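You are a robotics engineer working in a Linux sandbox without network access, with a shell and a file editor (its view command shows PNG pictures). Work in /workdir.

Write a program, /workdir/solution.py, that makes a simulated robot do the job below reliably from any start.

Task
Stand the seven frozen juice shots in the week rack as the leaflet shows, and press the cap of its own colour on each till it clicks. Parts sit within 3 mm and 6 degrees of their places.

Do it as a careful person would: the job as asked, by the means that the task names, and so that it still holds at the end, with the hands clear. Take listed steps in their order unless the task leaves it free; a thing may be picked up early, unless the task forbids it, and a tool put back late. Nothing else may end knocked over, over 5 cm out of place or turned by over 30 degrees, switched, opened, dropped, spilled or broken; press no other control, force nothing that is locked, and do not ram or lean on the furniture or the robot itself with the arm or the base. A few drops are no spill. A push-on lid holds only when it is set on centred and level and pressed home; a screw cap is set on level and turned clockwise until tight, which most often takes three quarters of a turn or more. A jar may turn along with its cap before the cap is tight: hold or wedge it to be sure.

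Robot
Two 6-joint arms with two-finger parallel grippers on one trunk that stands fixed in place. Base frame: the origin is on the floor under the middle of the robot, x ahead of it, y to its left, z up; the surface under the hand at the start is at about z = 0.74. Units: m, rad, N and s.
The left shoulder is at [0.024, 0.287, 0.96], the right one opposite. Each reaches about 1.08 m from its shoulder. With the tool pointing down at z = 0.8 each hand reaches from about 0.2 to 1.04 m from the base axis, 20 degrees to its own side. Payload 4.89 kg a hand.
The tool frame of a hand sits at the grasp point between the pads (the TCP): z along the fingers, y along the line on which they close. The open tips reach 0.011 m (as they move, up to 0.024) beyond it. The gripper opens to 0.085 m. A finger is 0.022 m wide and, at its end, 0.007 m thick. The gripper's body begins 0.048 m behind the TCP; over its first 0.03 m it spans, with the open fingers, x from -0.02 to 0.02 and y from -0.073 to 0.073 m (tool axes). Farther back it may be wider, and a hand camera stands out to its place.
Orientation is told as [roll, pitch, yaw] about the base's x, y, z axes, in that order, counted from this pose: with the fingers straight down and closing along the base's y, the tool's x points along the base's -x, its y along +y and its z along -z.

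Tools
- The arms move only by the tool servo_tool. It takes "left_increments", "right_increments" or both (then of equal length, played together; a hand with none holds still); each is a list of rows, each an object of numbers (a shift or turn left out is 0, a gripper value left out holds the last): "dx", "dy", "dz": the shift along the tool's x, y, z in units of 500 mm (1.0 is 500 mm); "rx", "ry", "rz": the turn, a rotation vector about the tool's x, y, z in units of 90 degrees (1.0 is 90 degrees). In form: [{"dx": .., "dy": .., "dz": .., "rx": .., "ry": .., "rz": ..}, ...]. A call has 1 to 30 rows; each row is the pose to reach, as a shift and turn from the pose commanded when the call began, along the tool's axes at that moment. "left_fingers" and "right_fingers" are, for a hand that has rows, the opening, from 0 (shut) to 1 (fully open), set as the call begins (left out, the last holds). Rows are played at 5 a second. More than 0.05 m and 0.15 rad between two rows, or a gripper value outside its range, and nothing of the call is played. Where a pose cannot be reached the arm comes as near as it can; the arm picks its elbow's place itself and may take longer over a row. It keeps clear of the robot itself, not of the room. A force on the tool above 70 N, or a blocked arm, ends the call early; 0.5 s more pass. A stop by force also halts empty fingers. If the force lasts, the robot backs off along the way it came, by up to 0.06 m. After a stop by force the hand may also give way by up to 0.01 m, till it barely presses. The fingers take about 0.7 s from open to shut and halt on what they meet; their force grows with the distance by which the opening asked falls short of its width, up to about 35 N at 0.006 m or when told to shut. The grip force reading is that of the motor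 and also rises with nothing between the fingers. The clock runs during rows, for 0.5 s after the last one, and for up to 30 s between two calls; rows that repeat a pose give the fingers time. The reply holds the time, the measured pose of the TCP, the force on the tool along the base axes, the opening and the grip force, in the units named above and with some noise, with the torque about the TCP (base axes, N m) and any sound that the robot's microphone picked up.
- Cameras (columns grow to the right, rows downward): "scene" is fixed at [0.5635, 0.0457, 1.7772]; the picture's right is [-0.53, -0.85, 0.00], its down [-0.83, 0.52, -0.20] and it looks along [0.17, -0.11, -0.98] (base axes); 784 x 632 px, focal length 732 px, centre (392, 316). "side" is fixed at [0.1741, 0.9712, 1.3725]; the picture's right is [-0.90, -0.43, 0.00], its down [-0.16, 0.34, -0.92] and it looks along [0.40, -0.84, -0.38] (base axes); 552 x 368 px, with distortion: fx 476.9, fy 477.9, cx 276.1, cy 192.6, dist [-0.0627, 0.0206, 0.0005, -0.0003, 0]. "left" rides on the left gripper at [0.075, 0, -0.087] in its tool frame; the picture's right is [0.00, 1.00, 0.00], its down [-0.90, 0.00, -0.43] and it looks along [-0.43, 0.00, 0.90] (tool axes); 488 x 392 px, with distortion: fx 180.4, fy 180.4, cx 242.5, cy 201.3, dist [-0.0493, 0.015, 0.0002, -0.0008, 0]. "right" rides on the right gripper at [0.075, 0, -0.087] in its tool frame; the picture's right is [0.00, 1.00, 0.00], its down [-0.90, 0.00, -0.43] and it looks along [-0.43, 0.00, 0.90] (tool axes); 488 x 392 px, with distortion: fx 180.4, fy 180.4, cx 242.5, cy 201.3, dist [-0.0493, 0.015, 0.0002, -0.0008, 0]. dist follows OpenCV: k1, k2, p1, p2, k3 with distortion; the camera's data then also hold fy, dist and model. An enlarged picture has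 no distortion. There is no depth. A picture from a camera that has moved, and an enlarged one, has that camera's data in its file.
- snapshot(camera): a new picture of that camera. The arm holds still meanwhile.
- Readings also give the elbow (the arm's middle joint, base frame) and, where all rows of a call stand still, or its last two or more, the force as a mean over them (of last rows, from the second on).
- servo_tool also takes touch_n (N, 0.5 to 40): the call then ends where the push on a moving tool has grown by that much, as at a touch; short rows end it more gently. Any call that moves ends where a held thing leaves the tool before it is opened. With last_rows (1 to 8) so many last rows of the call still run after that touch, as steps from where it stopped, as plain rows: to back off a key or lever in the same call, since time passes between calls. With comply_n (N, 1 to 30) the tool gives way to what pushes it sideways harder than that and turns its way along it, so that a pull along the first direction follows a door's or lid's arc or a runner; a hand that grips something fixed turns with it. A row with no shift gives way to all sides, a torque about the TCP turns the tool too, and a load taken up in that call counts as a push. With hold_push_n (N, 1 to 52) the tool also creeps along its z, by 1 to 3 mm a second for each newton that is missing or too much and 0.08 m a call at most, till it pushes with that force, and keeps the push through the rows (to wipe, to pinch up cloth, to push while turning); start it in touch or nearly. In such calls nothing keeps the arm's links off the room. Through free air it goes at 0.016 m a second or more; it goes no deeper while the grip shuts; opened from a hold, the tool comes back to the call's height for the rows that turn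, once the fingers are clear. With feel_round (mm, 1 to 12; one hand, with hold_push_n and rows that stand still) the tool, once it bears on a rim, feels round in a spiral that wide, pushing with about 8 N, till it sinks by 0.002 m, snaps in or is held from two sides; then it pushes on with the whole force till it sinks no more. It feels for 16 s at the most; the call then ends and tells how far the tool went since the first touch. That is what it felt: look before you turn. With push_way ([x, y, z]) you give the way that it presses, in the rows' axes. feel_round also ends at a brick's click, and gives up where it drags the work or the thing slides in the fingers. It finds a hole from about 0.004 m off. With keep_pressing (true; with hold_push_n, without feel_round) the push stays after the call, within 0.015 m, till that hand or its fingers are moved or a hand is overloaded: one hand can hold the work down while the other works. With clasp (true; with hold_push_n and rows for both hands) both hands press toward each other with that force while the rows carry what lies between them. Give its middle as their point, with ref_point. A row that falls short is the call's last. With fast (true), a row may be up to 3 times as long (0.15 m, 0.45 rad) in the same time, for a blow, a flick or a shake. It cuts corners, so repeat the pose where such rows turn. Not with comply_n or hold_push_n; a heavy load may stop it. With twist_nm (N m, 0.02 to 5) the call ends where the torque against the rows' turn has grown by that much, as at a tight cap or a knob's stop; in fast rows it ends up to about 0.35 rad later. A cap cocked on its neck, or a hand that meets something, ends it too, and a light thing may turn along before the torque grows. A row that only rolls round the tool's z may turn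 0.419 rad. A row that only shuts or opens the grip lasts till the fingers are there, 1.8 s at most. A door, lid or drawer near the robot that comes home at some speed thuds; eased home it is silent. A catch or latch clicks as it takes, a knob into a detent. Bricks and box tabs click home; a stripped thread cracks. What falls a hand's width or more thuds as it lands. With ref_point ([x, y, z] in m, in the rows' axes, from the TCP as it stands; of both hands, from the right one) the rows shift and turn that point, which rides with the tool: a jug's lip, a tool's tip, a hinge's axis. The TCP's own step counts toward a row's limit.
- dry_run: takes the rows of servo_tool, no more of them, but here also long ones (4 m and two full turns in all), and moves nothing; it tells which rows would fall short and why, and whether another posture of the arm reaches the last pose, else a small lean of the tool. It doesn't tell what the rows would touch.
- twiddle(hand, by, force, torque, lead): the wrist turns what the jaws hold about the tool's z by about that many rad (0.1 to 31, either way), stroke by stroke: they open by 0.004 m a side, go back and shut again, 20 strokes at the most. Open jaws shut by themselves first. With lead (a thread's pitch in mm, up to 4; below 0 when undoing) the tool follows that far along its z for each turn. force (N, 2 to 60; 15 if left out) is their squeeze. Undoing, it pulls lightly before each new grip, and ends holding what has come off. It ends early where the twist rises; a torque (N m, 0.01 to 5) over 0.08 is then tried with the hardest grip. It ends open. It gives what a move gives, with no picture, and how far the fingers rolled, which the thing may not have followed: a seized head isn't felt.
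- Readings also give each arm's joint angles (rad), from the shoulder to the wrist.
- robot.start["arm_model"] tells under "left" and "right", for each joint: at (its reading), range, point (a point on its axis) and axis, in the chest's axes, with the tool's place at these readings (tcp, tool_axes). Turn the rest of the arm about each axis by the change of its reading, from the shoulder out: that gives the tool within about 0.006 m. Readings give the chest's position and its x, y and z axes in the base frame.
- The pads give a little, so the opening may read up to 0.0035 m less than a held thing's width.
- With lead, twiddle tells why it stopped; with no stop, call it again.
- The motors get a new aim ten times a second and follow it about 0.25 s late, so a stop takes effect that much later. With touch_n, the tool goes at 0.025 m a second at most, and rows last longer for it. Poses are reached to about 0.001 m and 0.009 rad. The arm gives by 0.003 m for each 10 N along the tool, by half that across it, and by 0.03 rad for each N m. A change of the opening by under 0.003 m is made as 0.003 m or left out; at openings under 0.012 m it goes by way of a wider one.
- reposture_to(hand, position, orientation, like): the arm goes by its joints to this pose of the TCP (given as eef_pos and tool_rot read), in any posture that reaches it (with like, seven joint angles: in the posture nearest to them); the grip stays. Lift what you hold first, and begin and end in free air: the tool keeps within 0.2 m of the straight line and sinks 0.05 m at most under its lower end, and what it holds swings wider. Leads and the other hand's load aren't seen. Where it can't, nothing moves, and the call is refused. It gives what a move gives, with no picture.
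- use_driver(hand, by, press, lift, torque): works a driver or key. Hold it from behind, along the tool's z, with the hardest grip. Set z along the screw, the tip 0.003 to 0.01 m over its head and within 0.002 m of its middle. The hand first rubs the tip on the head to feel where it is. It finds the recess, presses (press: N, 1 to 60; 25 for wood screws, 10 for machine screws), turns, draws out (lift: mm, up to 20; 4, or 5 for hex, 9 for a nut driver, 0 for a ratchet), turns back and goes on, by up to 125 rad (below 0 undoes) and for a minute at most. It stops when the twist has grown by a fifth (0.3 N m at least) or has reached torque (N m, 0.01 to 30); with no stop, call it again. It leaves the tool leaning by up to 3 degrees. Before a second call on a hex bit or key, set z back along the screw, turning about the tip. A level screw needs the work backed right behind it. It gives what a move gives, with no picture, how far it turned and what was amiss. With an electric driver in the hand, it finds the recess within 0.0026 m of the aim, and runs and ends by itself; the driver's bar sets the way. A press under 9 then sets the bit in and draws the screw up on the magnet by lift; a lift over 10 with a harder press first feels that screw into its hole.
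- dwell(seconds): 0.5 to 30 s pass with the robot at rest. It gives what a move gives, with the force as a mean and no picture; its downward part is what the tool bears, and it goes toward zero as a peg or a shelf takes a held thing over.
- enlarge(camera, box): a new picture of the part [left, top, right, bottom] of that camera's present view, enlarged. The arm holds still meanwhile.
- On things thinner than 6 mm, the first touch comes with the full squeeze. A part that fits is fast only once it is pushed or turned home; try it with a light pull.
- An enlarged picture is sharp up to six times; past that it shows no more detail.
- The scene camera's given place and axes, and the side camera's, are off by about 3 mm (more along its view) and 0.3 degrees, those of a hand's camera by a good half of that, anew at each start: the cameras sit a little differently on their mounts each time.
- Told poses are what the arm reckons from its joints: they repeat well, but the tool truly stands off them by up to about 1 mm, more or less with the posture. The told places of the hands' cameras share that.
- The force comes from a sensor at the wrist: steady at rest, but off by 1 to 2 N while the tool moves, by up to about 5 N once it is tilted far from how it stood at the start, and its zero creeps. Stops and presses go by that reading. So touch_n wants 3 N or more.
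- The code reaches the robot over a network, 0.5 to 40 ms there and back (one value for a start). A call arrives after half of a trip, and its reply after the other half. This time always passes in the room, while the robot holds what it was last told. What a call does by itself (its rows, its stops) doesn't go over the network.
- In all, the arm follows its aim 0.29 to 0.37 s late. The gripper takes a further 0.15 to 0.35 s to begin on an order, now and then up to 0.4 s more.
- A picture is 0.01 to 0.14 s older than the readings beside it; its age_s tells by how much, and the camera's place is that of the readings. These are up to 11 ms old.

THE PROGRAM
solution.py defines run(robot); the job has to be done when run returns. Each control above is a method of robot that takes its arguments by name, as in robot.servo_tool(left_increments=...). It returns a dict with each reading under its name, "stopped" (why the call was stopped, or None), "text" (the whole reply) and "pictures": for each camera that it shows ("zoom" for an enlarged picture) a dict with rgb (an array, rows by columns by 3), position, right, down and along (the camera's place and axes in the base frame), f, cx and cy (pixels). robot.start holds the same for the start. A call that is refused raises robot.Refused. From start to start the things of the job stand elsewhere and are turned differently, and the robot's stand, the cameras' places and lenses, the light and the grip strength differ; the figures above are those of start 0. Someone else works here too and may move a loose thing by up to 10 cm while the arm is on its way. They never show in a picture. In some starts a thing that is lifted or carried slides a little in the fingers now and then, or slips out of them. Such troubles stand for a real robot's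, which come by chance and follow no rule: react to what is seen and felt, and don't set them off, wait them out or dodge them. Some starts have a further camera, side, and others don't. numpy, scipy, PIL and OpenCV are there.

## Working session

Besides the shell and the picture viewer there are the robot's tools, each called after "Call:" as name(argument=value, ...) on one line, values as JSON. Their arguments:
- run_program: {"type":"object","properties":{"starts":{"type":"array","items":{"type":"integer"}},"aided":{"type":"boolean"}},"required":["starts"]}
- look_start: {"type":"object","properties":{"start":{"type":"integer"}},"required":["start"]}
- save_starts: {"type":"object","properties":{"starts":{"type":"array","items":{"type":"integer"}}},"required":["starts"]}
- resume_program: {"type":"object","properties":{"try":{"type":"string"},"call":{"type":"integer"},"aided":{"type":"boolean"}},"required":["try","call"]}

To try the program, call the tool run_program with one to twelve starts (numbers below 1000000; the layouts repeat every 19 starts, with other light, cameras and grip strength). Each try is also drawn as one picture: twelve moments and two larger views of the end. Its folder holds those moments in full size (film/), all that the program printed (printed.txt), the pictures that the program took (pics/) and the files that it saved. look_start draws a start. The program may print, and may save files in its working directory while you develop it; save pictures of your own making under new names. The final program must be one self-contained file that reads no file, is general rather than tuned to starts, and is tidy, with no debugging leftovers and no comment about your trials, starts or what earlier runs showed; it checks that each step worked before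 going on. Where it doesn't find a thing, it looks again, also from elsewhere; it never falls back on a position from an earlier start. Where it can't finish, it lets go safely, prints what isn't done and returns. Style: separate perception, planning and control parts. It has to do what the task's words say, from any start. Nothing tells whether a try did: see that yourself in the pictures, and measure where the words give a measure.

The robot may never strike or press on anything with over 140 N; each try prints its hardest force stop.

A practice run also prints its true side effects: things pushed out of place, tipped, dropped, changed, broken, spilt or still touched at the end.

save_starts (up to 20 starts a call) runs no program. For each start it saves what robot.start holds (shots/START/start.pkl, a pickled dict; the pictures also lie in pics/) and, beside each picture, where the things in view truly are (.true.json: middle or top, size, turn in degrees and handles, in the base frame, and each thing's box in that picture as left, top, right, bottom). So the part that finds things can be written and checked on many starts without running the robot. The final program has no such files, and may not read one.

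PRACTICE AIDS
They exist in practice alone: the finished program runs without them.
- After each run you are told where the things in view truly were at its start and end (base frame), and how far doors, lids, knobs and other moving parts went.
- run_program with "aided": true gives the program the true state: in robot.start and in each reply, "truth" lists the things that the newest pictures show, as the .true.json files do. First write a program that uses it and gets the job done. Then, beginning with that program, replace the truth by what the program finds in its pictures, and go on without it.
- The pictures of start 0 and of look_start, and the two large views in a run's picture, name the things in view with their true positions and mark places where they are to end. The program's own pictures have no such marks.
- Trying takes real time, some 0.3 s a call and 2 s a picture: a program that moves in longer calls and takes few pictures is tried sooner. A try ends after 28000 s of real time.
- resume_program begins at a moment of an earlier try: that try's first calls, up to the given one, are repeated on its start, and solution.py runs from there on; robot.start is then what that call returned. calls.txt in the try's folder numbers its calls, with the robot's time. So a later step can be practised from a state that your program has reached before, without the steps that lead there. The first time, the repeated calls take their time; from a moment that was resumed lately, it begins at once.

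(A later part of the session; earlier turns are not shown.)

```bash
cd /workdir && cat dev/p2a.py
```

```text
# ======================================================================================
# Perception
# ======================================================================================

EDGE_CONTRAST = 0.085       # colour step, against the light round it, that counts half
LEVER = 0.1                 # in a fit, a turn counts as the way of a point this far out
CORNERS = np.array([(-1, -1), (1, -1), (1, 1), (-1, 1)])

# What shows of a part: its side wall (radius, from, to) and rings (radius, height, all round).
SIDE_WALL = {BOTTLE: (0.0174, 0.0014, 0.0557), CAP: (0.0148, 0.0, 0.0153)}
RINGS = {BOTTLE: ((0.0175, 0.0545, False), (0.0142, 0.0665, False), (0.0097, 0.082, True)),
         CAP: ((0.0145, 0.016, False),)}

PROFILE = {BOTTLE: ((0.0175, 0.0), (0.0175, 0.056), (0.0115, 0.082)),
           CAP: ((0.015, 0.0), (0.015, 0.016))}

# Log colours of a bottle and of a cap against the table's.
TONES = {"yellow": ((0.0, -0.16, -0.91), (0.15, 0.01, -1.39)),
         "green": ((-0.76, -0.48, -0.83), (-0.93, -0.29, -0.8)),
         "purple": ((-0.74, -0.91, -0.66), (-0.54, -0.93, -0.21)),
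         "orange": ((-0.01, -0.55, -0.91), (0.16, -0.49, -1.34)),
         "white": ((0.02, 0.06, 0.04), (0.18, 0.21, 0.23)),
         "red": ((-0.34, -0.95, -0.91), (-0.01, -1.11, -1.08)),
         "pink": ((0.03, -0.31, -0.24), (0.18, -0.29, -0.04))}
SEARCH_AREA = (0.74, -0.03), (0.4, 0.55)    # middle and half size
LEAST_MERIT = 0.25

# The edges of the open left-hand finger that a hand's camera sees, in the tool frame.
FINGER_EDGES = np.array([((0.011, 0.0435, 0.0079), (0.011, 0.048, 0.0079)),
                         ((0.009, 0.0419, 0.009), (-0.008, 0.0419, 0.009)),
                         ((-0.011, 0.0429, 0.005), (-0.011, 0.0429, -0.026)),
                         ((0.011, 0.0495, 0.006), (0.011, 0.0495, -0.026)),
                         ((0.011, 0.045, -0.0263), (0.011, 0.049, -0.0263)),
                         ((-0.011, 0.0432, -0.0261), (-0.011, 0.046, -0.0261))])

# The leaflet's plan of the rack "from above", with a dot for each day.
LEAFLET_AXES = np.array([(1, 0, 0), (0, math.cos(LEAFLET_SLOPE), math.sin(LEAFLET_SLOPE))])
PLAN_MIDDLE, PLAN_HALF = np.array([0.1218, 0.0713]), np.array([0.0683, 0.038])
PLAN_DOTS = PLAN_MIDDLE + HOLES * PLAN_HALF / RACK_HALF
PLAN_DOT_RADIUS = 0.009


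class View:
    """A picture with its camera."""

    def __init__(self, picture, correction=0.0):
        self.rgb = picture["rgb"].astype(np.float32)
        self.origin = np.array(picture["position"]) + correction
        self.axes = np.array([picture["right"], picture["down"], picture["along"]])
        self.focal = np.array([picture["f"], picture.get("fy", picture["f"])])
        self.centre = np.array([picture["cx"], picture["cy"]]) - 0.5
        if "dist" in picture:
            lens = np.column_stack([np.vstack([np.diag(self.focal), (0, 0)]), (*self.centre, 1)])
            self.rgb = cv2.undistort(self.rgb, lens, np.array(picture["dist"]))
        self._smooth = cv2.GaussianBlur(self.rgb, None, 0.7)
        self._slopes = {}

    def project(self, points):
        local = (points - self.origin) @ self.axes.T
        return self.centre + self.focal * local[..., :2] / np.maximum(local[..., 2:], 1e-3)

    def sample(self, image, points, outside=0.0):
        """The values of an image of this view at the places where the points show."""
        return self._lookup(image, self.project(points), outside)

    @staticmethod
    def _lookup(image, pixels, outside=0.0):
        flat = pixels.reshape(-1, 2).astype(np.float32)
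        padded = np.pad(flat, ((0, -len(flat) % 1024), (0, 0))).reshape(-1, 1024, 2)
        values = cv2.remap(image, padded, None, cv2.INTER_LINEAR, borderValue=(outside,) * 4)
        return values.reshape(-1, *image.shape[2:])[:len(flat)].reshape(
            *pixels.shape[:-1], *image.shape[2:])

    def tones(self, points):
        """Log colours at the points, in which a change of light is a mere shift."""
        return np.log(self.sample(self._smooth, points) + 6)

    def off_table(self):
        """A mask of the picture: one where it shows something other than bare table."""
        small = cv2.resize(self.rgb, None, fx=1 / 8, fy=1 / 8, interpolation=cv2.INTER_AREA)
        table = cv2.resize(cv2.medianBlur(np.uint8(small), 25), self.rgb.shape[1::-1])
        tone = np.log((self._smooth + 6) / (table + 6.0))
        edge = np.linalg.norm(np.dstack(self.slopes(0.7)), axis=2)
        return np.float32((np.ptp(tone, axis=2) > 0.25) | (tone.mean(2) < -0.9) | (edge > 0.15))

    def cover(self, *bodies):
        """A mask of the picture: one where any of the convex bodies (point sets) shows."""
        mask = np.zeros(self.rgb.shape[:2], np.uint8)
        for body in bodies:
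            ahead = body[(body - self.origin) @ self.axes[2] > 0.02]
            if len(ahead):
                cv2.fillConvexPoly(mask, cv2.convexHull(np.int32(self.project(ahead) + 0.5)), 1)
        return mask.astype(np.float32)

    def slopes(self, blur):
        """The picture's colour steps along its columns and rows, at a blur in pixels."""
        blur = 2 ** (round(2 * math.log2(max(blur, 0.7))) / 2)
        if blur not in self._slopes:
            smooth = cv2.GaussianBlur(self.rgb, None, blur)
            gain = 2.5 * math.hypot(blur, 0.8) / (cv2.blur(self.rgb.max(2), (61, 61)) + 40)
            self._slopes[blur] = [cv2.Sobel(smooth, -1, *way, scale=1 / 8) * gain[..., None]
                                  for way in ((1, 0), (0, 1))]
        return self._slopes[blur]

    def support(self, strokes, blur, hidden):
        """How well the picture's edges follow each outline (a set of strokes), from 0 to 1."""
        ends = self.project(strokes).astype(np.float32)
        run = ends[..., 1, :] - ends[..., 0, :]
        length = np.linalg.norm(run, axis=-1) + 1e-6
        pixels = ends[..., 0, :] + np.multiply.outer(np.float32([1 / 6, 1 / 2, 5 / 6]), run)
        across, down = (self._lookup(slope, pixels).mean(0) for slope in self.slopes(blur))
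        contrast = np.linalg.norm(across * run[..., 1:] - down * run[..., :1], axis=-1) / length
        seen = length * (1 - self._lookup(hidden, pixels[1], outside=1.0))
        found = (seen * contrast / (contrast + EDGE_CONTRAST)).sum(-1)
        return found / np.maximum(seen.sum(-1), 0.6 * length.sum(-1))


def fit(view, outline, start, span, step, hidden=None, keep=3, finest=0.0002):
    """The parameters within span of start at which an outline best matches the picture.

    outline turns arrays of parameters (lengths, or angles times a lever) into strokes.
    Gives the best few fits with their support, the best first.
    """
    hidden = view.cover() if hidden is None else hidden
    start = np.asarray(start, float)
    scale = view.focal[0] / np.linalg.norm(outline(start).mean((0, 1)) - view.origin)

    def support(trials):
        flat = trials.reshape(-1, len(start))
        return np.concatenate([view.support(outline(flat[i:i + 2000]), 0.6 * step * scale, hidden)
                               for i in range(0, len(flat), 2000)]).reshape(trials.shape[:-1])

    def offsets(counts):
        return np.stack(np.meshgrid(*(np.arange(-n, n + 1) for n in counts), indexing="ij"), -1)

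    grid = start + step * offsets(np.round(np.asarray(span) / step))
    scores = support(grid)
    peaks = (scores == ndimage.maximum_filter(scores, 3)) & (scores >= 0.2 * scores.max())
    best = grid[peaks][np.argsort(-scores[peaks])[:keep]]
    around = offsets([1] * len(start)).reshape(-1, len(start))
    while step > finest:
        step /= 2
        for _ in range(2):
            trials = best[:, None] + step * around
            scores = support(trials)
            best = trials[np.arange(len(best)), scores.argmax(1)]
    return sorted(zip(best, scores.max(1)), key=lambda found: -found[1])


def strokes_through(points):
    return np.stack([points[..., :-1, :], points[..., 1:, :]], -2)


def segment(a, b, count):
    share = np.linspace(0, 1, count + 1)[:, None]
    return strokes_through(a[..., None, :] + share * (b - a)[..., None, :])


def arc(centre, first, second, radius, start, end, count):
    """Strokes along a circle whose angles count from the direction first toward second."""
    angle = (np.multiply.outer(start, np.linspace(1, 0, count + 1))
             + np.multiply.outer(end, np.linspace(0, 1, count + 1)))[..., None]
    bulge = 1 + (angle[..., 1:2, :] - angle[..., :1, :]) ** 2 / 12
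    ring = np.cos(angle) * first[..., None, :] + np.sin(angle) * second[..., None, :]
    return strokes_through(centre[..., None, :] + radius * bulge * ring)


def part_outline(kind, base, axis, eye, detail=1, sunk=0.0):
    """The edges that a bottle or cap shows to a camera at eye; sunk is how deep it stands."""
    radius, low, high = SIDE_WALL[kind]
    offset = eye - base
    sideways = offset - (offset * axis).sum(-1, keepdims=True) * axis + 1e-9
    toward = unit(sideways)
    beside = np.cross(axis, toward)
    edge = np.arccos(np.minimum(radius / np.linalg.norm(sideways, axis=-1), 1))
    foot, top = base + max(low, sunk) * axis, base + high * axis
    lines = [arc(top, toward, beside, radius, edge, 2 * np.pi - edge, 8 * detail)]
    if not sunk:
        lines.append(arc(foot, toward, beside, radius, -edge, edge, 6 * detail))
    for angle in (edge[..., None], -edge[..., None]):
        out = radius * (np.cos(angle) * toward + np.sin(angle) * beside)
        lines.append(segment(foot + out, top + out, (3 if kind == BOTTLE else 1) * detail))
    for ring_radius, height, whole in RINGS[kind]:
        half = np.pi if whole else edge
        lines.append(arc(base + height * axis, toward, beside, ring_radius, -half, half,
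                         (8 if whole else 5) * detail))
    return np.concatenate(lines, -3)


def standing(kind, view, z, detail=1):
    """The outline of an upright part on level z, by its x and y."""
    sunk = RACK_TOP - z if kind == BOTTLE and abs(z - HOLE_FLOOR) < 0.002 else 0.0

    def outline(xy):
        base = np.concatenate([xy, np.full_like(xy[..., :1], z)], -1)
        return part_outline(kind, base, UP, view.origin, detail, sunk)
    return outline


def placed(strokes):
    """The outline of a thing whose strokes are given in its own frame, by x, y and turn."""
    def outline(values):
        yaw = values[..., 2, None, None] / LEVER
        origin = (values * (1, 1, 0))[..., None, None, :]
        return (origin + strokes[..., :1] * heading(yaw) + strokes[..., 2:] * UP
                + strokes[..., 1:2] * heading(yaw + np.pi / 2))
    return outline


def polygon(corners, spacing):
    return np.concatenate([segment(a, b, max(1, round(np.linalg.norm(b - a) / spacing)))
                           for a, b in zip(corners, np.roll(corners, -1, 0))])


def rack_top(spacing):
    return polygon(np.column_stack([RACK_HALF * CORNERS, np.full(4, RACK_TOP)]), spacing)


def rim(middle, count):
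    return arc(middle, *np.eye(3)[:2], HOLE_RADIUS, 0.0, 2 * np.pi, count)


def rack_strokes(view, rack, spacing):
    """The rack's edges that face the camera, in the rack's frame."""
    top = rack_top(spacing)
    outward = np.cross(top[:, 1] - top[:, 0], UP)[:, :2]
    facing = ((rack.to_local(view.origin) - top[:, 0, :2]) * outward).sum(1) > 0
    rims = [rim(np.append(hole, RACK_TOP), round(0.14 / spacing)) for hole in HOLES]
    return np.concatenate([top, top[facing] - (RACK_TOP - TABLE) * UP, *rims])


def on_leaflet(places):
    """Places on the leaflet (across, up its slope) as points in the leaflet's frame."""
    return np.asarray(places) @ LEAFLET_AXES + TABLE * UP


def leaflet_strokes(spacing, dots=True):
    lines = [polygon(on_leaflet(PLAN_MIDDLE + PLAN_HALF * CORNERS), spacing)]
    if dots:
        lines += [arc(dot, *LEAFLET_AXES, PLAN_DOT_RADIUS, 0.0, 2 * np.pi, 8)
                  for dot in on_leaflet(PLAN_DOTS)]
    return np.concatenate(lines)


def fit_frame(view, strokes, frame, span, step, hidden=None, keep=3):
    """Fits of a rack or leaflet near the given frame; span is (x, y, turn)."""
    found = fit(view, placed(strokes), (frame.x, frame.y, frame.yaw * LEVER),
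                np.multiply(span, (1, 1, LEVER)), step, hidden, keep)
    return [(Frame(x, y, wrap(turn / LEVER)), support) for (x, y, turn), support in found]


def part_hull(part, margin=0.0):
    """Points whose convex hull is the part."""
    return np.vstack([part.ring(radius + margin, height) for radius, height in PROFILE[part.kind]])


def rack_hull(rack, margin=0.0):
    return np.vstack([rack.to_base((RACK_HALF + margin) * CORNERS, z) for z in (TABLE, RACK_TOP)])


def leaflet_hull(leaflet, margin=0.0):
    half = np.array([LEAFLET_WIDTH, LEAFLET_LENGTH]) / 2
    corners = on_leaflet((half + margin) * CORNERS + (0, half[1]))
    return leaflet.to_base(corners[:, :2], corners[:, 2])


def find_leaflet(view, hidden):
    """The leaflet, found by its plan of the rack, or None."""
    guesses = fit_frame(view, leaflet_strokes(0.025, dots=False), Frame(1.0, 0.0, -np.pi / 2),
                        (0.25, 0.35, 0.35), 0.012, hidden, keep=10)
    fits = [fit_frame(view, leaflet_strokes(0.012), guess, (0.016, 0.016, 0.08), 0.004, hidden)[0]
            for guess, _ in guesses]
    leaflet, support = max(fits, key=lambda found: found[1])
    return leaflet if support > 0.7 else None


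def fit_rack(view, rack, hidden, span=0.016):
    """The rack near where it is thought to be, and its support."""
    distance = np.linalg.norm(rack.to_base((0, 0), RACK_TOP) - view.origin)
    pixel = distance / view.focal[0]
    strokes = rack_strokes(view, rack, np.clip(12 * pixel, 0.006, 0.012))
    middles = strokes.mean(1)
    shown = view.sample(hidden, rack.to_base(middles[:, :2], middles[:, 2]), outside=1.0) < 0.5
    if shown.sum() < 20:
        return rack, 0.0
    return fit_frame(view, strokes[shown], rack, (span, span, 4 * span),
                     np.clip(4 * pixel, 0.002, 0.004), hidden)[0]


def find_rack(view, hidden):
    """The rack, anywhere and either way round, and its support."""
    guesses = fit_frame(view, rack_top(0.04), Frame(0.75, 0.0, 0.0), (0.3, 0.4, np.pi / 2),
                        0.012, hidden, keep=10)
    return max((fit_rack(view, replace(guess, yaw=guess.yaw + turn), hidden)
                for guess, _ in guesses for turn in (0.0, np.pi)), key=lambda found: found[1])


def fit_hole(view, middle, hidden):
    """The middle of a hole's rim, close to where it is thought to be, and its support."""
    xy, support = fit(view, lambda xy: rim(xy @ np.eye(2, 3) + RACK_TOP * UP, 32), middle[:2],
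                      (0.002, 0.002), 0.001, hidden, finest=0.0001)[0]
    return np.append(xy, middle[2]), support


BALL_POINTS = 1.1 * unit(np.array([p for p in itertools.product((-1, 0, 1), repeat=3) if any(p)]))


def ball_hulls(centres, radii):
    return list(centres[:, None] + radii[:, None, None] * BALL_POINTS)


def table_tone(view, points):
    """The table's log colour among these points, and the share of them that shows it."""
    tones = view.tones(points)
    brightness = tones.mean(1)
    low, high = np.percentile(brightness, (50, 90))
    table = np.median(tones[(brightness >= low) & (brightness <= high)], 0)
    plain = (np.ptp(tones - table, axis=1) < 0.15) & (brightness - table.mean() > -0.5)
    return table, plain.mean()


def surroundings(part):
    ground = Part(part.kind, part.colour, np.append(part.middle[:2], TABLE))
    return np.vstack([ground.ring(radius, 0.0) for radius in (0.032, 0.04, 0.048)])


def part_tone(view, part, table):
    """A part's purest log colour against the table's, and how uneven its colour is."""
    heights = (0.012, 0.026, 0.04, 0.054) if part.kind == BOTTLE else (HEIGHT[CAP],)
    tones = view.tones(np.vstack([part.ring(radius, height) for height in heights
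                                  for radius in (0.003, 0.007, 0.011)])) - table
    purity = np.ptp(tones, axis=1)
    uneven = np.linalg.norm(np.exp(tones) - np.exp(np.median(tones, 0)), axis=1).mean()
    return tones[purity >= np.percentile(purity, 60)].mean(0), uneven


def colour_miss(tone, kind, colour):
    """How far a tone is from a colour, be it paler or deeper, lighter or darker."""
    def weighted(v):
        return v - 0.7 * np.mean(v)

    seen, usual = weighted(tone), weighted(np.array(TONES[colour][kind == CAP]))
    return np.linalg.norm(seen - np.clip(seen @ usual / (usual @ usual), 0.5, 1.5) * usual)


def sight_parts(view, hidden):
    """Places in a wide view that may hold a part: for each, the likeliest bottle and cap."""
    sites, things = [], view.off_table() * (1 - hidden)
    for kind in (CAP, BOTTLE):
        for xy, support in fit(view, standing(kind, view, TABLE), *SEARCH_AREA, 0.004, hidden,
                               keep=200, finest=0.0005):
            if support < 0.4:
                break
            part = Part(kind, None, np.append(xy, TABLE))
            table, plain = table_tone(view, surroundings(part))
            tone, uneven = part_tone(view, part, table)
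            rays = np.stack([part.ring(radius, HEIGHT[kind] / 2)
                             for radius in np.arange(0.04, 0.1, 0.002)])
            enclosed = view.sample(things, rays, outside=1.0).max(0).mean()
            merit = (support - 0.4 * (1 - plain) - max(enclosed - 0.7, 0.0)
                     - (3 * uneven if kind == CAP else 0.0))
            sites.append((merit, part, tone))
    groups = []
    for merit, part, tone in sorted(sites, key=lambda site: -site[0]):
        way = unit(part.middle - view.origin)
        for first, group in groups:
            if np.linalg.norm(np.cross(first.middle - view.origin, way)) < 0.024:
                group.setdefault(part.kind, (merit, part, tone))
                break
        else:
            groups.append((part, {part.kind: (merit, part, tone)}))
    return [group for _, group in groups]


def name_parts(sites, wanted, debug=None):
    """Gives each wanted (kind, colour) the site that suits it, where there is one."""
    costs = np.full((len(wanted), len(sites) + len(wanted)), -LEAST_MERIT)
    for (i, (kind, colour)), (j, site) in itertools.product(enumerate(wanted), enumerate(sites)):
        merit, _, tone = site.get(kind, (-1.0, None, np.zeros(3)))
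        costs[i, j] = 1.5 * colour_miss(tone, kind, colour) - merit
    if debug is not None: debug.append(costs)
    return {wanted[i]: replace(sites[j][wanted[i][0]][1], colour=wanted[i][1])
            for i, j in zip(*optimize.linear_sum_assignment(costs)) if j < len(sites)}


class Clutter:
    """Where other things stand on the table, as a map of the distance to them."""
    CELL, CORNER, SIZE = 0.004, np.array([0.2, -0.8]), (280, 400)

    def __init__(self, view, known):
        things = cv2.morphologyEx(view.off_table() * (1 - known), cv2.MORPH_CLOSE, np.ones((5, 5)))
        things = ndimage.binary_opening(ndimage.binary_fill_holes(things), np.ones((5, 5)))
        cells = self.CORNER + self.CELL * np.moveaxis(np.indices(self.SIZE), 0, -1)
        taken = sum(view.sample(np.float32(things), np.dstack([cells, np.full(self.SIZE, z)]))
                    for z in (TABLE, TABLE + 0.025)) > 0.5
        self.distances = self.CELL * (ndimage.distance_transform_edt(~taken) - 0.5)

    def distance(self, points):
        cells = (points[:, :2] - self.CORNER) / self.CELL
        return ndimage.map_coordinates(self.distances, cells.T, order=1, mode="nearest")


def camera_correction(view, tcp, axes):
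    """How far a hand's camera sits from its told place (tool axes), seen by the open fingers."""
    strokes = np.concatenate([segment(*edge * (1, side, 1), 6)
                              for edge in FINGER_EDGES for side in (-1, 1)])
    shift, support = fit(view, lambda shift: tcp + (strokes + shift[..., None, None, :]) @ axes.T,
                         np.zeros(3), np.full(3, 0.006), 0.001, finest=0.0001)[0]
    return -shift if support > 0.55 else None


def fit_standing(view, part, span, hidden):
    """An upright part near where it is thought to be, and its support."""
    xy, support = fit(view, standing(part.kind, view, part.base[2], 3), part.base[:2],
                      (span, span), 0.0015, hidden, keep=5)[0]
    return replace(part, base=np.append(xy, part.base[2])), support


def fit_held(view, part, closing, hidden=None):
    """A part between the fingers, which close along the given way, and its support."""
    ray = unit(part.middle - view.origin)
    ways = np.array([unit(np.cross(ray, closing)), closing, 3 * ray])

    def outline(values):
        return part_outline(part.kind, part.base + values @ ways, part.axis, view.origin, 3)

    values, support = fit(view, outline, np.zeros(3), (0.007, 0.001, 0.002), 0.001, hidden,
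                          finest=0.0001)[0]
    return replace(part, base=part.base + (values * (1, 1, 0.6)) @ ways), support


class Label:
    """What the views so far tell about the way that a bottle's label faces."""
    WAYS = np.radians(np.arange(360))
    RADIUS = 0.0178
    W=(89,101)
    DZ=0

    def __init__(self, colour):
        self.only_print = colour == "white"     # white paper does not show on white juice
        self.votes = np.zeros(360)              # for each way: label (+) or bare bottle (-)

    def observe(self, view, bottle, hidden):
        out = heading(self.WAYS)
        rows = (0.0365, 0.0415) if self.only_print else (0.035, 0.043)
        band, below, above = (
            bottle.base + self.RADIUS * out[:, None] + (self.DZ+np.linspace(*heights, 9))[:, None] * UP
            for heights in (rows, (0.028, 0.031), (0.047, 0.050)))
        change = view.tones(band) - (view.tones(below) + view.tones(above)).mean(1)[:, None] / 2
        if self.only_print:
            dark = ndimage.uniform_filter(-change.mean(2), 2).max(1)
            mark = ndimage.grey_closing(dark, 9, mode="wrap") / 0.16
        else:
            mark = np.linalg.norm(change, axis=2).mean(1) / 0.5
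        facing = (unit((view.origin - band[:, 0]) * (1, 1, 0)) * out).sum(1)
        covered = view.sample(hidden, np.hstack([below, band, above]), outside=1.0).max(1)
        self.votes += np.clip(3 * (facing - 0.42), 0, 1) * (1 - covered) * (2 * np.minimum(mark, 1) - 1)

    def turn(self, angle):
        """The bottle was turned; what is seen from now on counts for more."""
        self.votes = 0.5 * np.roll(self.votes, round(math.degrees(angle)))

    def likely(self):
        """The ways that the label may face, as a mask over WAYS."""
        width = self.W[not self.only_print]
        merit = width * ndimage.uniform_filter1d(self.votes, width, mode="wrap")
        return merit >= merit.max() - 0.8

    @property
    def way(self):
        return float(np.angle(np.exp(1j * self.WAYS[self.likely()]).sum()))

    @property
    def doubt(self):
        return np.abs(wrap(self.WAYS[self.likely()] - self.way)).max()
```

```bash
cd /workdir && cat dev/p3_plan.py dev/p4_ctrl.py
```

```text
# ======================================================================================
# Planning
# ======================================================================================

HAND_DOWN = np.diag([-1.0, 1.0, -1.0])
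FULL_OPENING = 0.085
TRAVEL_TIPS = CLUTTER_TOP + 0.012   # empty fingers travel this high
MIN_GAP, GOOD_GAP = 0.002, 0.02     # clearance that is needed, and that is liked
PICK_OPENING = {BOTTLE: 0.049, CAP: 0.046}
RELEASE_OPENING = {BOTTLE: 0.043, CAP: 0.038}
YAW_STEP = math.radians(5)
YAWS = np.arange(-36, 36) * YAW_STEP
TILTS = np.radians([0, 10, 18, 26, 34])
PARK = np.array([0.36, 0.39, 0.95])  # a resting left hand; the right one rests opposite
PARKED_RADIUS = 0.09


def tool_axes(yaw, tilt):
    """Axes of a hand that closes level, its fingers leaning by tilt toward heading yaw."""
    yaw, tilt = np.broadcast_arrays(yaw, tilt)
    ahead, left = heading(yaw), heading(yaw + np.pi / 2)
    along = np.sin(tilt)[..., None] * ahead - np.cos(tilt)[..., None] * UP
    return np.stack([np.cross(left, along), left, along], -1)


@dataclass
class Pose:
    """One hand pose, or many of them when the fields are arrays."""
    tcp: np.ndarray
    yaw: float
    tilt: float

    @property
    def axes(self):
        return tool_axes(self.yaw, self.tilt)

    def shifted(self, shift):
        return replace(self, tcp=self.tcp + shift)

    def at_height(self, z):
        return self.shifted(np.multiply.outer(z - self.tcp[..., 2], UP))

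    def to_base(self, points):
        return self.tcp[..., None, :] + np.einsum("...ij,nj->...ni", self.axes, points)


def finger_tip(opening):
    """How far the finger tips reach beyond the TCP: they move on an arc."""
    return math.sqrt(0.057 ** 2 - (opening / 2 - 0.005) ** 2) - 0.0325


def hand_balls(opening):
    """The hand as balls (x, y, z, radius) in its tool frame."""
    half, tip = opening / 2, finger_tip(opening)
    balls = [(0, 0, z, 0.041) for z in (-0.09, -0.13, -0.17, -0.21)]
    balls += [(0.081, 0, -0.111, 0.023), (0.05, 0, -0.13, 0.012), (-0.042, 0, -0.11, 0.026)]
    for side in (-1, 1):
        for x in (-0.0075, 0, 0.0075):
            balls.append((x, side * (half + 0.0035), tip - 0.0035, 0.0037))
        for x, back in itertools.product((-0.0045, 0.0045), (0.0125, 0.021, 0.030, 0.038)):
            balls.append((x, side * (half + 0.0072), tip - back, 0.0072))
        for x in (-0.007, 0.007):
            for share in np.linspace(0, 1, 5):
                y = half + 0.0265 + share * (0.046 + 0.45 * half - half - 0.0265)
                balls.append((x, side * y, tip - 0.049 - 0.042 * share, 0.008))
            balls.append((x, side * (half + 0.016), tip - 0.049, 0.008))
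            balls.append((1.5 * x, side * (half + 0.003), tip - 0.066, 0.010))
    return np.array(balls)


def part_balls(part):
    """A bottle or cap as balls in the base frame."""
    radius, height = RADIUS[part.kind], HEIGHT[part.kind]
    levels = np.linspace(0.005, height - 0.005, 5 if part.kind == BOTTLE else 1)
    points = np.vstack([part.ring(radius - 0.004, z, 10) for z in levels])
    return np.column_stack([points, np.full(len(points), 0.005)])


class Reach:
    """What one arm can reach in the posture that it starts in, from the arm's model."""

    def __init__(self, model, chest):
        points, axes = np.array(model["point"]) + chest, np.array(model["axis"])
        tcp, across = np.array(model["tcp"]) + chest, axes[1]
        self.base = np.append(points[0, :2], points[1, 2])
        self.offset = (points[5] - self.base) @ across
        self.hand_length = abs((tcp - points[5]) @ axes[6])
        self.wrist_length = abs((tcp - points[5]) @ axes[5])
        self.links = [np.linalg.norm(np.cross(points[j] - points[i], across))
                      for i, j in ((1, 3), (3, 4))]
        self.park = Pose(PARK * (1, np.sign(self.base[1]), 1), 0.0, 0.0)

    def bearing(self, point):
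        d = point - self.base
        return np.arctan2(d[..., 1], d[..., 0])

    def unwound(self, pose):
        """The pose with its yaw counted so that the wrist stays within its stops."""
        bearing = self.bearing(pose.tcp)
        return replace(pose, yaw=bearing + wrap(pose.yaw - bearing))

    def solve(self, pose):
        """Whether the poses are reached, and the wrist and forearm there as balls."""
        axes = pose.axes
        wrist = pose.tcp - self.hand_length * axes[..., 2]
        distance = np.linalg.norm((wrist - self.base)[..., :2], axis=-1)
        swing = self.bearing(wrist) - np.arcsin(np.clip(self.offset / distance, -1, 1))
        ahead, across = heading(swing), heading(swing + np.pi / 2)
        link = unit(np.cross(axes[..., 2], across))
        knuckle = wrist - self.wrist_length * link
        forearm_end = knuckle - self.offset * across
        span = forearm_end - self.base
        stretch = np.linalg.norm(span, axis=-1)
        roll = np.arccos(np.clip(-(axes[..., 0] * link).sum(-1), -1, 1))
        reached = ((stretch < sum(self.links) - 0.012) & ((span * ahead).sum(-1) > 0.1)
                   & (stretch > 0.2) & (roll < math.radians(163))
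                   & (np.abs(pose.yaw - swing) < math.radians(170)))
        upper, lower = self.links
        cosine = (upper ** 2 + stretch ** 2 - lower ** 2) / (2 * upper * stretch)
        rise = np.arctan2(span[..., 2], (span * ahead).sum(-1)) + np.arccos(np.clip(cosine, -1, 1))
        elbow = self.base + upper * (np.cos(rise)[..., None] * ahead + np.sin(rise)[..., None] * UP)
        points = np.stack([wrist, knuckle, forearm_end, (forearm_end + elbow) / 2, elbow], -2)
        return reached, points, np.array([0.062, 0.065, 0.06, 0.05, 0.075])


def prism_gap(outside, top, z):
    """Distance to an upright prism, given the level distance to its outline."""
    above = z - top
    return np.hypot(np.maximum(outside, 0), np.maximum(above, 0)) \
        + np.minimum(np.maximum(outside, above), 0)


def box_outside(local, half):
    over = np.abs(local) - half
    return np.linalg.norm(np.maximum(over, 0), axis=-1) + np.minimum(over.max(-1), 0)


class Room:
    """Everything that the robot has to stay clear of."""

    def __init__(self, rack, leaflet, clutter, parts, side_limits):
        self.rack, self.leaflet, self.clutter = rack, leaflet, clutter
        self.parts, self.side_limits = parts, side_limits

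    def without(self, *parts):
        others = [p for p in self.parts if all(p is not q for q in parts)]
        return Room(self.rack, self.leaflet, self.clutter, others, self.side_limits)

    def gap(self, points):
        """Distance from each point to the nearest obstacle other than the table top."""
        y, z = points[..., 1], points[..., 2]
        gap = np.minimum(y - self.side_limits[0], self.side_limits[1] - y)
        gap = np.minimum(gap, self._leaflet_gap(points))
        low = z < CLUTTER_TOP + 0.09
        gap[low] = np.minimum(gap[low], self._table_things_gap(points[low]))
        return gap

    def _leaflet_gap(self, points):
        local, z = self.leaflet.to_local(points), points[..., 2] - TABLE
        sine, cosine = math.sin(LEAFLET_SLOPE), math.cos(LEAFLET_SLOPE)
        front = np.maximum(z * cosine - local[..., 1] * sine, z - LEAFLET_LENGTH * sine)
        board = prism_gap(np.abs(local[..., 0]) - LEAFLET_WIDTH / 2, 0.0, front)
        return np.minimum(board - 0.005, LEAFLET_DEPTH - local[..., 1])

    def _table_things_gap(self, points):
        z = points[:, 2]
        gap = prism_gap(box_outside(self.rack.to_local(points), RACK_HALF), RACK_TOP, z)
        gap = np.minimum(gap, prism_gap(self.clutter.distance(points), CLUTTER_TOP, z))
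        for part in self.parts:
            d = points - part.base
            along = d @ part.axis
            out = np.sqrt(np.maximum((d * d).sum(-1) - along ** 2, 0))
            pieces = ((RADIUS[CAP], HEIGHT[CAP]),) if part.kind == CAP else (
                (RADIUS[BOTTLE], COLLAR_TOP - 0.004), (NECK_RADIUS + 0.001, HEIGHT[BOTTLE]))
            for radius, top in pieces:
                gap = np.minimum(gap, prism_gap(out - radius, top / 2, np.abs(along - top / 2)))
        return gap

    def clearance(self, reach, pose, balls):
        """Clearance of hand and arm at the poses; minus infinity where they are not reached."""
        reached, arm, arm_radii = reach.solve(pose)
        points = np.concatenate([pose.to_base(balls[:, :3]), arm], -2)
        radii = np.concatenate([balls[:, 3], arm_radii])
        reached = reached & ((points[..., 2] - radii).min(-1) > TABLE + 0.001)
        clearance = np.full(np.shape(reached), -np.inf)
        points = points[reached]
        other_hand = np.linalg.norm(points[..., :2] - reach.park.tcp[:2] * (1, -1), axis=-1)
        gap = np.minimum(self.gap(points), other_hand - PARKED_RADIUS)
        clearance[reached] = (gap - radii).min(-1)
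        return clearance


@dataclass
class Grip:
    """How the pads hold an upright part: the hand's tilt, and how high they take it."""
    kind: str
    tilt: float
    height: float

    def pose(self, base, yaw):
        reach = finger_tip(2 * RADIUS[self.kind]) - (0.009 if self.kind == BOTTLE else 0.006)
        tcp = base + self.height * UP - reach * tool_axes(yaw, self.tilt)[..., 2]
        return Pose(tcp, yaw, self.tilt)


def grips(kind):
    """The grips for a kind of part, each with a cost: upright and deep ones are best."""
    for tilt in TILTS:
        if kind == CAP:
            yield Grip(kind, tilt, 0.0092 + 0.006 * math.sin(tilt)), 2.0 * tilt
        else:
            for height, cost in ((0.049, 0.0), (0.054, 0.15), (0.058, 0.5)):
                yield Grip(kind, tilt, height), 1.0 * tilt + cost


def hover(pose, opening):
    """The pose raised till the finger tips are at travelling height."""
    tips = finger_tip(opening) * np.cos(pose.tilt) + 0.011 * np.abs(np.sin(pose.tilt))
    return pose.at_height(np.maximum(pose.tcp[..., 2], TRAVEL_TIPS + tips))


def station_cost(room, reach, pose, opening, lift):
    """Cost of working at each pose and rising from it; infinite where that cannot be done."""
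    pose = reach.unwound(pose)
    balls = hand_balls(opening)
    gap = room.clearance(reach, pose, balls)
    top = pose.at_height(np.maximum(hover(pose, opening).tcp[..., 2], pose.tcp[..., 2] + lift))
    gap = np.minimum(gap, room.clearance(reach, top, balls))
    tight = np.clip(1 - gap / GOOD_GAP, 0, 1)
    cost = 1.5 * tight ** 2 + 0.1 * (pose.yaw - reach.bearing(pose.tcp)) ** 2
    return np.where(gap >= MIN_GAP, cost, np.inf)


@dataclass
class Hop:
    """One pick and place: which hand, how it grips, and its yaw at both ends."""
    side: str
    grip: Grip
    pick_yaw: float
    place_yaw: float
    cost: float


def plan_hop(room, reaches, part, goal, turn=None, slack=0.0):
    """The best way to bring an upright part's base to goal, or None.

    turn is the angle by which the part has to turn on the way (None: any will do).
    With slack, a hop may miss that angle, at a cost of slack for each radian.
    """
    best = None
    place_yaws = YAWS + (turn or 0.0)
    miss = np.abs(wrap(YAWS[None, :] - YAWS[:, None]))
    if turn is None:
        pairing = 0.05 * miss
    else:
        pairing = slack * miss if slack else np.where(miss < 1e-6, 0.0, np.inf)
    for (side, reach), (grip, cost) in itertools.product(reaches.items(), grips(part.kind)):
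        if best and cost >= best.cost:
            continue
        pick = station_cost(room, reach, grip.pose(part.base, YAWS),
                            PICK_OPENING[part.kind], CLUTTER_TOP - part.base[2])
        if np.isinf(pick).all():
            continue
        place = station_cost(room, reach, grip.pose(goal, place_yaws),
                             RELEASE_OPENING[part.kind], CLUTTER_TOP - goal[2])
        total = cost + pick[:, None] + place[None, :] + pairing
        i, j = np.unravel_index(np.argmin(total), total.shape)
        if total[i, j] < (best.cost if best else np.inf):
            best = Hop(side, grip, YAWS[i], place_yaws[j], total[i, j])
    return best


def free_spots(room, near):
    """Free places on the table that both hands reach, the roomiest and nearest first."""
    x, y = np.meshgrid(np.arange(0.46, 0.74, 0.02), np.arange(-0.2, 0.21, 0.02))
    spots = np.column_stack([x.ravel(), y.ravel(), np.full(x.size, TABLE)])
    gap = room.gap(spots + 0.01 * UP)
    merit = np.minimum(gap, 0.085) - 0.1 * np.linalg.norm(spots - near, axis=1)
    return [spots[i] for i in np.argsort(-merit) if gap[i] > 0.045]


def blend(start, end, share):
    """Poses on the straight way from start to end."""
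    share = np.asarray(share, float)
    return Pose(start.tcp + share[..., None] * (end.tcp - start.tcp),
                start.yaw + share * (end.yaw - start.yaw),
                start.tilt + share * (end.tilt - start.tilt))


def plan_route(room, reach, start, end, balls, margin=0.008):
    """Way points from start to end that keep clear of the room, or None."""
    def gap(pose):
        return room.clearance(reach, blend(pose, pose, [0.0]), balls)[0]

    def is_clear(a, b):
        steps = max(np.linalg.norm(b.tcp - a.tcp) / 0.015, abs(b.yaw - a.yaw) / 0.1, 2)
        between = blend(a, b, np.linspace(0, 1, int(steps) + 2)[1:-1])
        return room.clearance(reach, between, balls).min() >= margin

    margin = min(margin, max(gap(start), 0.0) - 0.001, gap(end) - 0.001)
    if is_clear(start, end):
        return [end]

    def drawn_in(pose, by):
        return pose.shifted(-by * heading(reach.bearing(pose.tcp)))

    for out, back in sorted(itertools.product((0.0, 0.06, 0.12, 0.2, 0.3), repeat=2), key=sum):
        first, second = drawn_in(start, out), drawn_in(end, back)
        for middle in ([], [replace(first, yaw=end.yaw, tilt=end.tilt)],
                       [replace(second, yaw=start.yaw, tilt=start.tilt)]):
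            route = [start, first, *middle, second, end]
            if all(is_clear(a, b) for a, b in zip(route, route[1:])):
                return route[1:]
    return None


# ======================================================================================
# Control
# ======================================================================================

ROW_SHIFT, ROW_TURN, MAX_ROWS = 0.045, 0.135, 30


class Hand:
    """One arm with its gripper: moves it through poses and keeps its last readings."""

    def __init__(self, robot, side):
        self.robot, self.side = robot, side
        self.reach = Reach(robot.start["arm_model"][side], np.array(robot.start["chest position"]))
        self._read(robot.start)
        self._trust_readings()

    def _read(self, reply):
        side = self.side
        self.tcp = np.array(reply[f"{side}_eef_pos"])
        self.axes = Rotation.from_euler("xyz", reply[f"{side}_tool_rot"]).as_matrix() @ HAND_DOWN
        self.opening = reply[f"{side}_grip_width"]
        self.force = np.array(reply[f"{side}_wrist_force"])
        self.stopped = reply["stopped"]
        self.sounds = " ".join(line for line in reply["text"].splitlines() if "heard" in line)

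    def _trust_readings(self):
        """Take the measured pose as the commanded one."""
        left, along = self.axes[:, 1], self.axes[:, 2]
        yaw = math.atan2(-left[0], left[1])
        tilt = math.atan2(along @ heading(yaw), -along[2])
        self.pose = self.reach.unwound(Pose(self.tcp.copy(), yaw, tilt))
        self._aim_axes = self.axes.copy()

    def _play(self, poses, opening=None, **options):
        """One servo call through the poses. Tells whether it ran to its end."""
        rows = []
        for pose in poses:
            shift = self._aim_axes.T @ (pose.tcp - self.pose.tcp) / 0.5
            turn = Rotation.from_matrix(self._aim_axes.T @ pose.axes).as_rotvec() / (np.pi / 2)
            rows.append(dict(zip(("dx", "dy", "dz", "rx", "ry", "rz"),
                                 map(float, (*shift, *turn)))))
        options[f"{self.side}_increments"] = rows
        if opening is not None:
            options[f"{self.side}_fingers"] = float(opening / FULL_OPENING)
        self._read(self.robot.servo_tool(**options))
        self.pose, self._aim_axes = poses[-1], poses[-1].axes
        if self.stopped or "hold_push_n" in options:
            self._trust_readings()
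        return not self.stopped

    def move(self, route, opening=None, pace=1.0, **options):
        """Go through the way points, starting and stopping softly."""
        poses, start = [], self.pose
        for end in route:
            turn = abs(end.yaw - start.yaw) + abs(end.tilt - start.tilt)
            length = max(np.linalg.norm(end.tcp - start.tcp) / ROW_SHIFT, turn / ROW_TURN) / pace
            if length > 1e-3:
                steps = np.ones(math.ceil(length) + (length > 1))
                steps[[0, -1]] = 0.5
                poses += [blend(start, end, share) for share in np.cumsum(steps) / steps.sum()]
            start = end
        poses = poses or [start]
        calls = math.ceil(len(poses) / MAX_ROWS)
        size = math.ceil(len(poses) / calls)
        return all(self._play(poses[i:i + size], opening, **options)
                   for i in range(0, len(poses), size))

    def shift(self, by, **options):
        return self.move([self.pose.shifted(by)], **options)

    def lower_to(self, z, touch=4.0):
        """Go straight down gently. Tells whether it got there without touching anything."""
        rows = max(1, math.ceil((self.pose.tcp[2] - z) / 0.004))
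        end = self.pose.at_height(z)
        shares = np.linspace(0, 1, min(rows, MAX_ROWS) + 1)[1:]
        return self._play([blend(self.pose, end, share) for share in shares], touch_n=touch)

    def set_fingers(self, opening):
        self._play([self.pose] * 4, opening)

    def feel_for_hole(self, push):
        """Press down and circle on a rim till the held part sinks in."""
        way = (self._aim_axes.T @ -UP).tolist()
        self._play([self.pose] * 3, hold_push_n=push, feel_round=4, push_way=way)
```

```bash
cd /workdir && cat dev/aided_job.py dev/data.py
```

```text
import pickle, time
NAMES={'yellow':'ginger','green':'kale','purple':'beet','orange':'carrot','white':'coconut','red':'berry','pink':'melon'}
ORDER=list(NAMES)
def tname(kind,c): return f'{NAMES[c]} shot bottle' if kind==BOTTLE else f'{c} bottle cap'
class Clutter:
    def __init__(s,circles): s.c=circles
    def distance(s,p):
        d=np.full(len(p),1.0)
        for x,y,r in s.c: d=np.minimum(d,np.hypot(p[:,0]-x,p[:,1]-y)-r)
        return d
class Job:
    def __init__(s,robot):
        s.robot=robot;s.hands={k:Hand(robot,k) for k in ('left','right')};s.reaches={k:h.reach for k,h in s.hands.items()}
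        s.T={t['name']:t for t in robot.start['truth']};s.log=[];s.limits=None;s.t0=time.time()
        s.mount={}
        for k,h in s.hands.items():
            p=robot.start['pictures'][k]
            s.mount[k]=(h.axes.T@(p['position']-h.tcp),h.axes.T@np.array([p['right'],p['down'],p['along']]).T,p)
    def rec(s,tag,r,hand=None,**kw):
        new={t['name']:t for t in r['truth']}
        for n,t in new.items():
            if n in s.T and np.linalg.norm(np.subtract(t['centre'],s.T[n]['centre']))>0.004 and n!=getattr(s,'cur',None): print('   MOVED',n,s.T[n]['centre'],'->',t['centre'],t['tilt'],'at',tag)
        s.T.update(new)
        p=dict(list(r['pictures'].values())[0]);p['rgb']=cv2.imencode('.png',p['rgb'])[1]
        s.log.append(dict(tag=tag,pic=p,truth=dict(s.T),seen=list(new),hand=hand and dict(side=hand.side,tcp=hand.tcp.copy(),axes=hand.axes.copy(),opening=hand.opening),**kw))
    def zoom(s,tag,hand,pt,rad,**kw):
        o,A,p=s.mount[hand.side];d=(hand.axes@A).T@(pt-hand.tcp-hand.axes@o)
        u=p['cx']+p['f']*d[0]/d[2];v=p['cy']+p['f']*d[1]/d[2];h=max(p['f']*rad/d[2],33)
        s.rec(tag,s.robot.enlarge(camera=hand.side,box=[int(max(0,u-1.245*h)),int(max(0,v-h)),int(min(488,u+1.245*h)),int(min(392,v+h))]),hand,**kw)
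    def rack(s):
        t=s.T['week rack'];return Frame(t['centre'][0],t['centre'][1],math.radians(t['yaw']))
    def part(s,kind,c):
        t=s.T[tname(kind,c)]
        return Part(kind,c,np.array([*t['centre'][:2],t['foot_top_z'][0]]),label=math.radians(t['yaw']-90) if kind==BOTTLE else None)
    def build(s):
        s.parts={(k,c):s.part(k,c) for k in (BOTTLE,CAP) for c in ORDER if tname(k,c) in s.T}
        if 'hopper' in s.T:
            hx,hy=s.T['hopper']['centre'][:2]
        else:
            hx,hy=np.array(s.T['pulp cup']['centre'][:2])+(-0.075,0.072)
        lf=Frame(hx+0.254,hy-0.46,-np.pi/2)
        s.room=Room(s.rack(),lf,Clutter([(hx,hy,0.055),(hx+0.075,hy-0.072,0.037),(hx+0.12,hy+0.04,0.07)]),list(s.parts.values()),(hy-1.02,hy+0.22))
    def survey(s):
        s.rec('survey',s.robot.snapshot(camera='scene'));s.build()
    def go(s,hand,end,opening=None,balls=None,pace=1.0,room=None):
        end=hand.reach.unwound(end)
        if balls is None: balls=hand_balls(opening or hand.opening)
        route=plan_route(room or s.room,hand.reach,hand.pose,end,balls)
        if route is None: print('   NO ROUTE');raise RuntimeError
        if len(route)>1: print('   detour',len(route))
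        ok=hand.move(route,opening,pace)
        if not ok: print('   STOP',hand.stopped)
        return ok
    def park(s,hand):
        s.go(hand,hand.reach.park)
    def inhand(s,hand,part,tag):
        t=s.T[tname(part.kind,part.colour)]
        print('   ',tag,'in hand',np.round(1000*hand.axes.T@(np.array(t['centre'])-hand.tcp),1),'tilt',t['tilt'],'yaw',round(math.degrees(wrap(math.radians(t['yaw'])-hand.pose.yaw))),'w',hand.opening)
    def hop(s,part,hop,goal,hole):
        hand=s.hands[hop.side];op=PICK_OPENING[part.kind];s.cur=None
        print(f'  {part.name} {hop.side} tilt {math.degrees(hop.grip.tilt):.0f} h {hop.grip.height:.3f} yaw {math.degrees(hop.pick_yaw):.0f}->{math.degrees(wrap(hop.place_yaw)):.0f} cost {hop.cost:.2f} hole {hole} t={time.time()-s.t0:.0f}')
        pose=hand.reach.unwound(hop.grip.pose(part.base,hop.pick_yaw))
        s.go(hand,hover(pose,op),op)
        s.zoom('pick',hand,part.middle,0.055,part=(part.kind,part.colour))
        now=s.part(part.kind,part.colour)
        if np.linalg.norm(now.base-part.base)>0.004 or tname(part.kind,part.colour) not in s.log[-1]['seen']: s.park(hand);return False
        s.cur=tname(part.kind,part.colour)
        if not hand.lower_to(pose.tcp[2]): print('   touch on the way down',hand.tcp,pose.tcp)
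        hand.set_fingers(0.0)
        if abs(hand.opening-2*RADIUS[part.kind])>0.003:
            print('   MISSED',hand.opening);hand.set_fingers(op);hand.move([hover(pose,op)]);s.park(hand);return False
        carry=CLUTTER_TOP
        balls=hand_balls(hand.opening);pb=part_balls(part);pb[:,:3]=(pb[:,:3]-hand.tcp)@hand.axes;balls=np.vstack([balls,pb])
        room=s.room.without(part)
        ok=hand.shift((carry-part.base[2])*UP,pace=0.6)
        if not ok: print('   STOP lift',hand.stopped,hand.sounds,hand.tcp)
        end=hand.reach.unwound(hop.grip.pose(goal,hop.place_yaw))
        ok=ok and s.go(hand,end.shifted((carry-goal[2])*UP),balls=balls,pace=0.7,room=room)
        if not ok or hand.opening<0.02:
            print('   LOST',hand.tcp,hand.opening,hand.sounds);s.cur=None
            s.rec('lost',s.robot.snapshot(camera=hand.side),hand);s.robot.dwell(seconds=2);s.rec('lost',s.robot.snapshot(camera=hand.side),hand)
            hand.set_fingers(op);hand.move([hover(hand.pose,op)]);s.park(hand);return False
        mid=hand.tcp-0.03*UP
        s.zoom('held',hand,(goal+0.02*UP+mid)/2,0.085,part=(part.kind,part.colour),hole=hole);s.inhand(hand,part,'over')
        t=s.T[s.cur];base=np.array(t['centre'])-HEIGHT[part.kind]/2*UP
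        if hole is not None:
            new=s.rack().to_base(HOLES[hole],goal[2]) if part.kind==BOTTLE else s.part(BOTTLE,part.colour).base+CAP_SEAT*UP
            if np.linalg.norm(new-goal)>0.01: print('   GOAL MOVED',new-goal)
            goal=new
        d=goal-base
        z=hand.tcp[2]+d[2]
        clear={BOTTLE:0.022,CAP:0.013}[part.kind] if hole is not None else 0
        hand.shift(d*(1,1,0));hand.shift((d[2]+clear+0.012)*UP,pace=0.5)
        if hand.opening<0.02: print('   LOST late',hand.tcp)
        if hole is not None: s.zoom('near',hand,goal+(0.035 if part.kind==BOTTLE else 0.0)*UP,0.06,part=(part.kind,part.colour),hole=hole);s.inhand(hand,part,'near')
        hand.lower_to(z-0.005,5.0)
        if hand.tcp[2]>z+0.004:
            print('   rim',round(hand.tcp[2]-z,4));hand.lower_to(z-0.005,8.0)
        if hand.tcp[2]>z+0.004:
            print('   rim2',round(hand.tcp[2]-z,4));hand.feel_for_hole(8)
        msg=f'   down {1000*(hand.tcp[2]-z):.1f}'
        if part.kind==CAP and hole is not None:
            p0=hand.tcp.copy()
            for depth in (0.011,0.004,0.004):
                hand.shift(-depth*UP,pace=0.06)
                msg+=f' | F {hand.force} d {np.round(1000*(hand.tcp-p0),1)} {hand.sounds}'
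                if hand.sounds:break
            hand.move([hand.pose.at_height(hand.tcp[2])],pace=0.2)
        print(msg)
        hand.set_fingers(RELEASE_OPENING[part.kind])
        hand.move([hover(hand.pose,hand.opening)],pace=0.6)
        s.zoom('after',hand,goal+(0.045 if part.kind==BOTTLE else -0.01)*UP,0.06,part=(part.kind,part.colour),hole=hole)
        t=s.T[s.cur];print('    result',np.round(1000*(np.array(t['centre'])-HEIGHT[part.kind]/2*UP-goal),1),'tilt',t['tilt'],'yaw',t['yaw'],'rack',s.T['week rack']['centre'],s.T['week rack']['yaw'])
        s.park(hand)
        return True
    def bring(s,kind,hole):
        c=ORDER[hole]
        for attempt in range(4):
            s.cur=None;s.survey()
            if (kind,c) not in s.parts: print('  not seen',kind,c);return False
            part=s.parts[kind,c];room=s.room.without(part)
            if s.T[tname(kind,c)]['tilt']>10: print('  FALLEN',s.T[tname(kind,c)]);return False
            goal=room.rack.to_base(HOLES[hole],HOLE_FLOOR+(CAP_SEAT if kind==CAP else 0))
            turn=wrap(room.rack.yaw-np.pi/2-part.label) if kind==BOTTLE else None
            hop=plan_hop(room,s.reaches,part,goal,turn)
            if hop and (hop.cost<2.5 or attempt):
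                if s.hop(part,hop,goal,hole): return True
                continue
            print('  staging; direct cost',hop and hop.cost)
            spot=free_spots(room,(part.base+goal)/2)[0]
            hop=plan_hop(room,s.reaches,part,spot,turn,slack=0.5)
            if hop is None: print('  NO PLAN',part);return False
            s.hop(part,hop,spot,None)
        return False
    def do(s):
        for h in s.hands.values():
            h.move([h.reach.park.at_height(h.pose.tcp[2]),h.reach.park])
            s.zoom('fingers',h,h.tcp,0.055)
            s.rec('parkview',s.robot.snapshot(camera=h.side),h)
        for row in ROWS:
            done=[h for h in row if s.bring(BOTTLE,h)]
            for h in done: s.bring(CAP,h)
        s.survey()
def run(robot):
    job=Job(robot)
    try: job.do()
    finally:
        pickle.dump(job.log,open('log.pkl','wb'))
        print('.'*1500)
import pickle,json,glob,cv2,numpy as np,math
NAMES={'yellow':'ginger','green':'kale','purple':'beet','orange':'carrot','white':'coconut','red':'berry','pink':'melon'}
def tname(kind,c): return f'{NAMES[c]} shot bottle' if kind=='bottle' else f'{c} bottle cap'
KEY={tname(k,c):(k,c) for k in ('bottle','cap') for c in NAMES}
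def shot(i):
    s=pickle.load(open(f'/workdir/shots/{i}/start.pkl','rb'))
    T={t['name']:t for f in glob.glob(f'/workdir/shots/{i}/pics/*.true.json') for t in json.load(open(f))['things']}
    S={t['name']:t for t in json.load(open(f'/workdir/shots/{i}/pics/000_scene.true.json'))['things']}
    return s,T,S
def load(run):
    L=pickle.load(open(f'/workdir/runs/{run}/log.pkl','rb'))
    for e in L:
        if 'pic' in e: e['pic']['rgb']=cv2.imdecode(e['pic']['rgb'],1)
    return L
def mont(ims,out,cols=3,w=488,ar=392/488):
    ims=[cv2.imread(f) if isinstance(f,str) else f for f in ims];h=int(w*ar)
    ims=[cv2.resize(i,(w,h),interpolation=cv2.INTER_AREA) for i in ims]
    while len(ims)%cols: ims.append(ims[0]*0)
    cv2.imwrite(out,np.vstack([np.hstack(ims[i:i+cols]) for i in range(0,len(ims),cols)]))
def draw(im,view,strokes,col=(0,255,255),k=1):
    for a,b in (view.project(strokes).reshape(-1,2,2)+0.5)*k-0.5:
        if np.isfinite(a).all() and np.isfinite(b).all() and abs(a).max()<1e4: cv2.line(im,tuple(np.round(a*8).astype(int).tolist()),tuple(np.round(b*8).astype(int).tolist()),col,1,cv2.LINE_AA,3)
def bgr(pic,k=1,gain=1):
    return cv2.resize(np.clip(pic['rgb'][...,::-1]*float(gain),0,255).astype(np.uint8),None,fx=k,fy=k,interpolation=cv2.INTER_CUBIC)
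def txt(im,s,p=(3,14),col=(0,255,255)): cv2.putText(im,s,(int(p[0]),int(p[1])),0,0.45,col,1,cv2.LINE_AA)
COL=dict(yellow=(0,200,230),green=(0,160,0),purple=(140,0,120),orange=(0,120,255),white=(220,200,0),red=(0,0,230),pink=(200,130,255),k=(0,0,0))
def scatter(P,title,size=500):
    im=np.full((size,size,3),255,np.uint8);xy=np.array([p[:2] for p in P],float);lo,hi=xy.min(0),xy.max(0)+1e-9
    f=lambda p:(int(35+(p[0]-lo[0])/(hi[0]-lo[0])*(size-50)),int(size-25-(p[1]-lo[1])/(hi[1]-lo[1])*(size-50)))
    for a in(0,1):
        st=10**np.floor(np.log10((hi[a]-lo[a])/3));st*=[1,2,5,10][int(np.searchsorted([8,16,40],(hi[a]-lo[a])/st))]
        for t in np.arange(np.ceil(lo[a]/st),hi[a]/st)*st:
            q=f((t,lo[1]) if a==0 else(lo[0],t));cv2.line(im,q,(q[0],0) if a==0 else(size,q[1]),(230,230,230));cv2.putText(im,f'{t:.2g}',(q[0]-10,size-8) if a==0 else(0,q[1]+4),0,0.35,(0,0,0))
    for p in P:
        if p[3]=='.': cv2.circle(im,f(p),2,COL[p[2]],-1)
        else: cv2.drawMarker(im,f(p),COL[p[2]],{'+':0,'x':1}[p[3]],6)
    cv2.putText(im,title,(40,14),0,0.45,(0,0,0));return im
```

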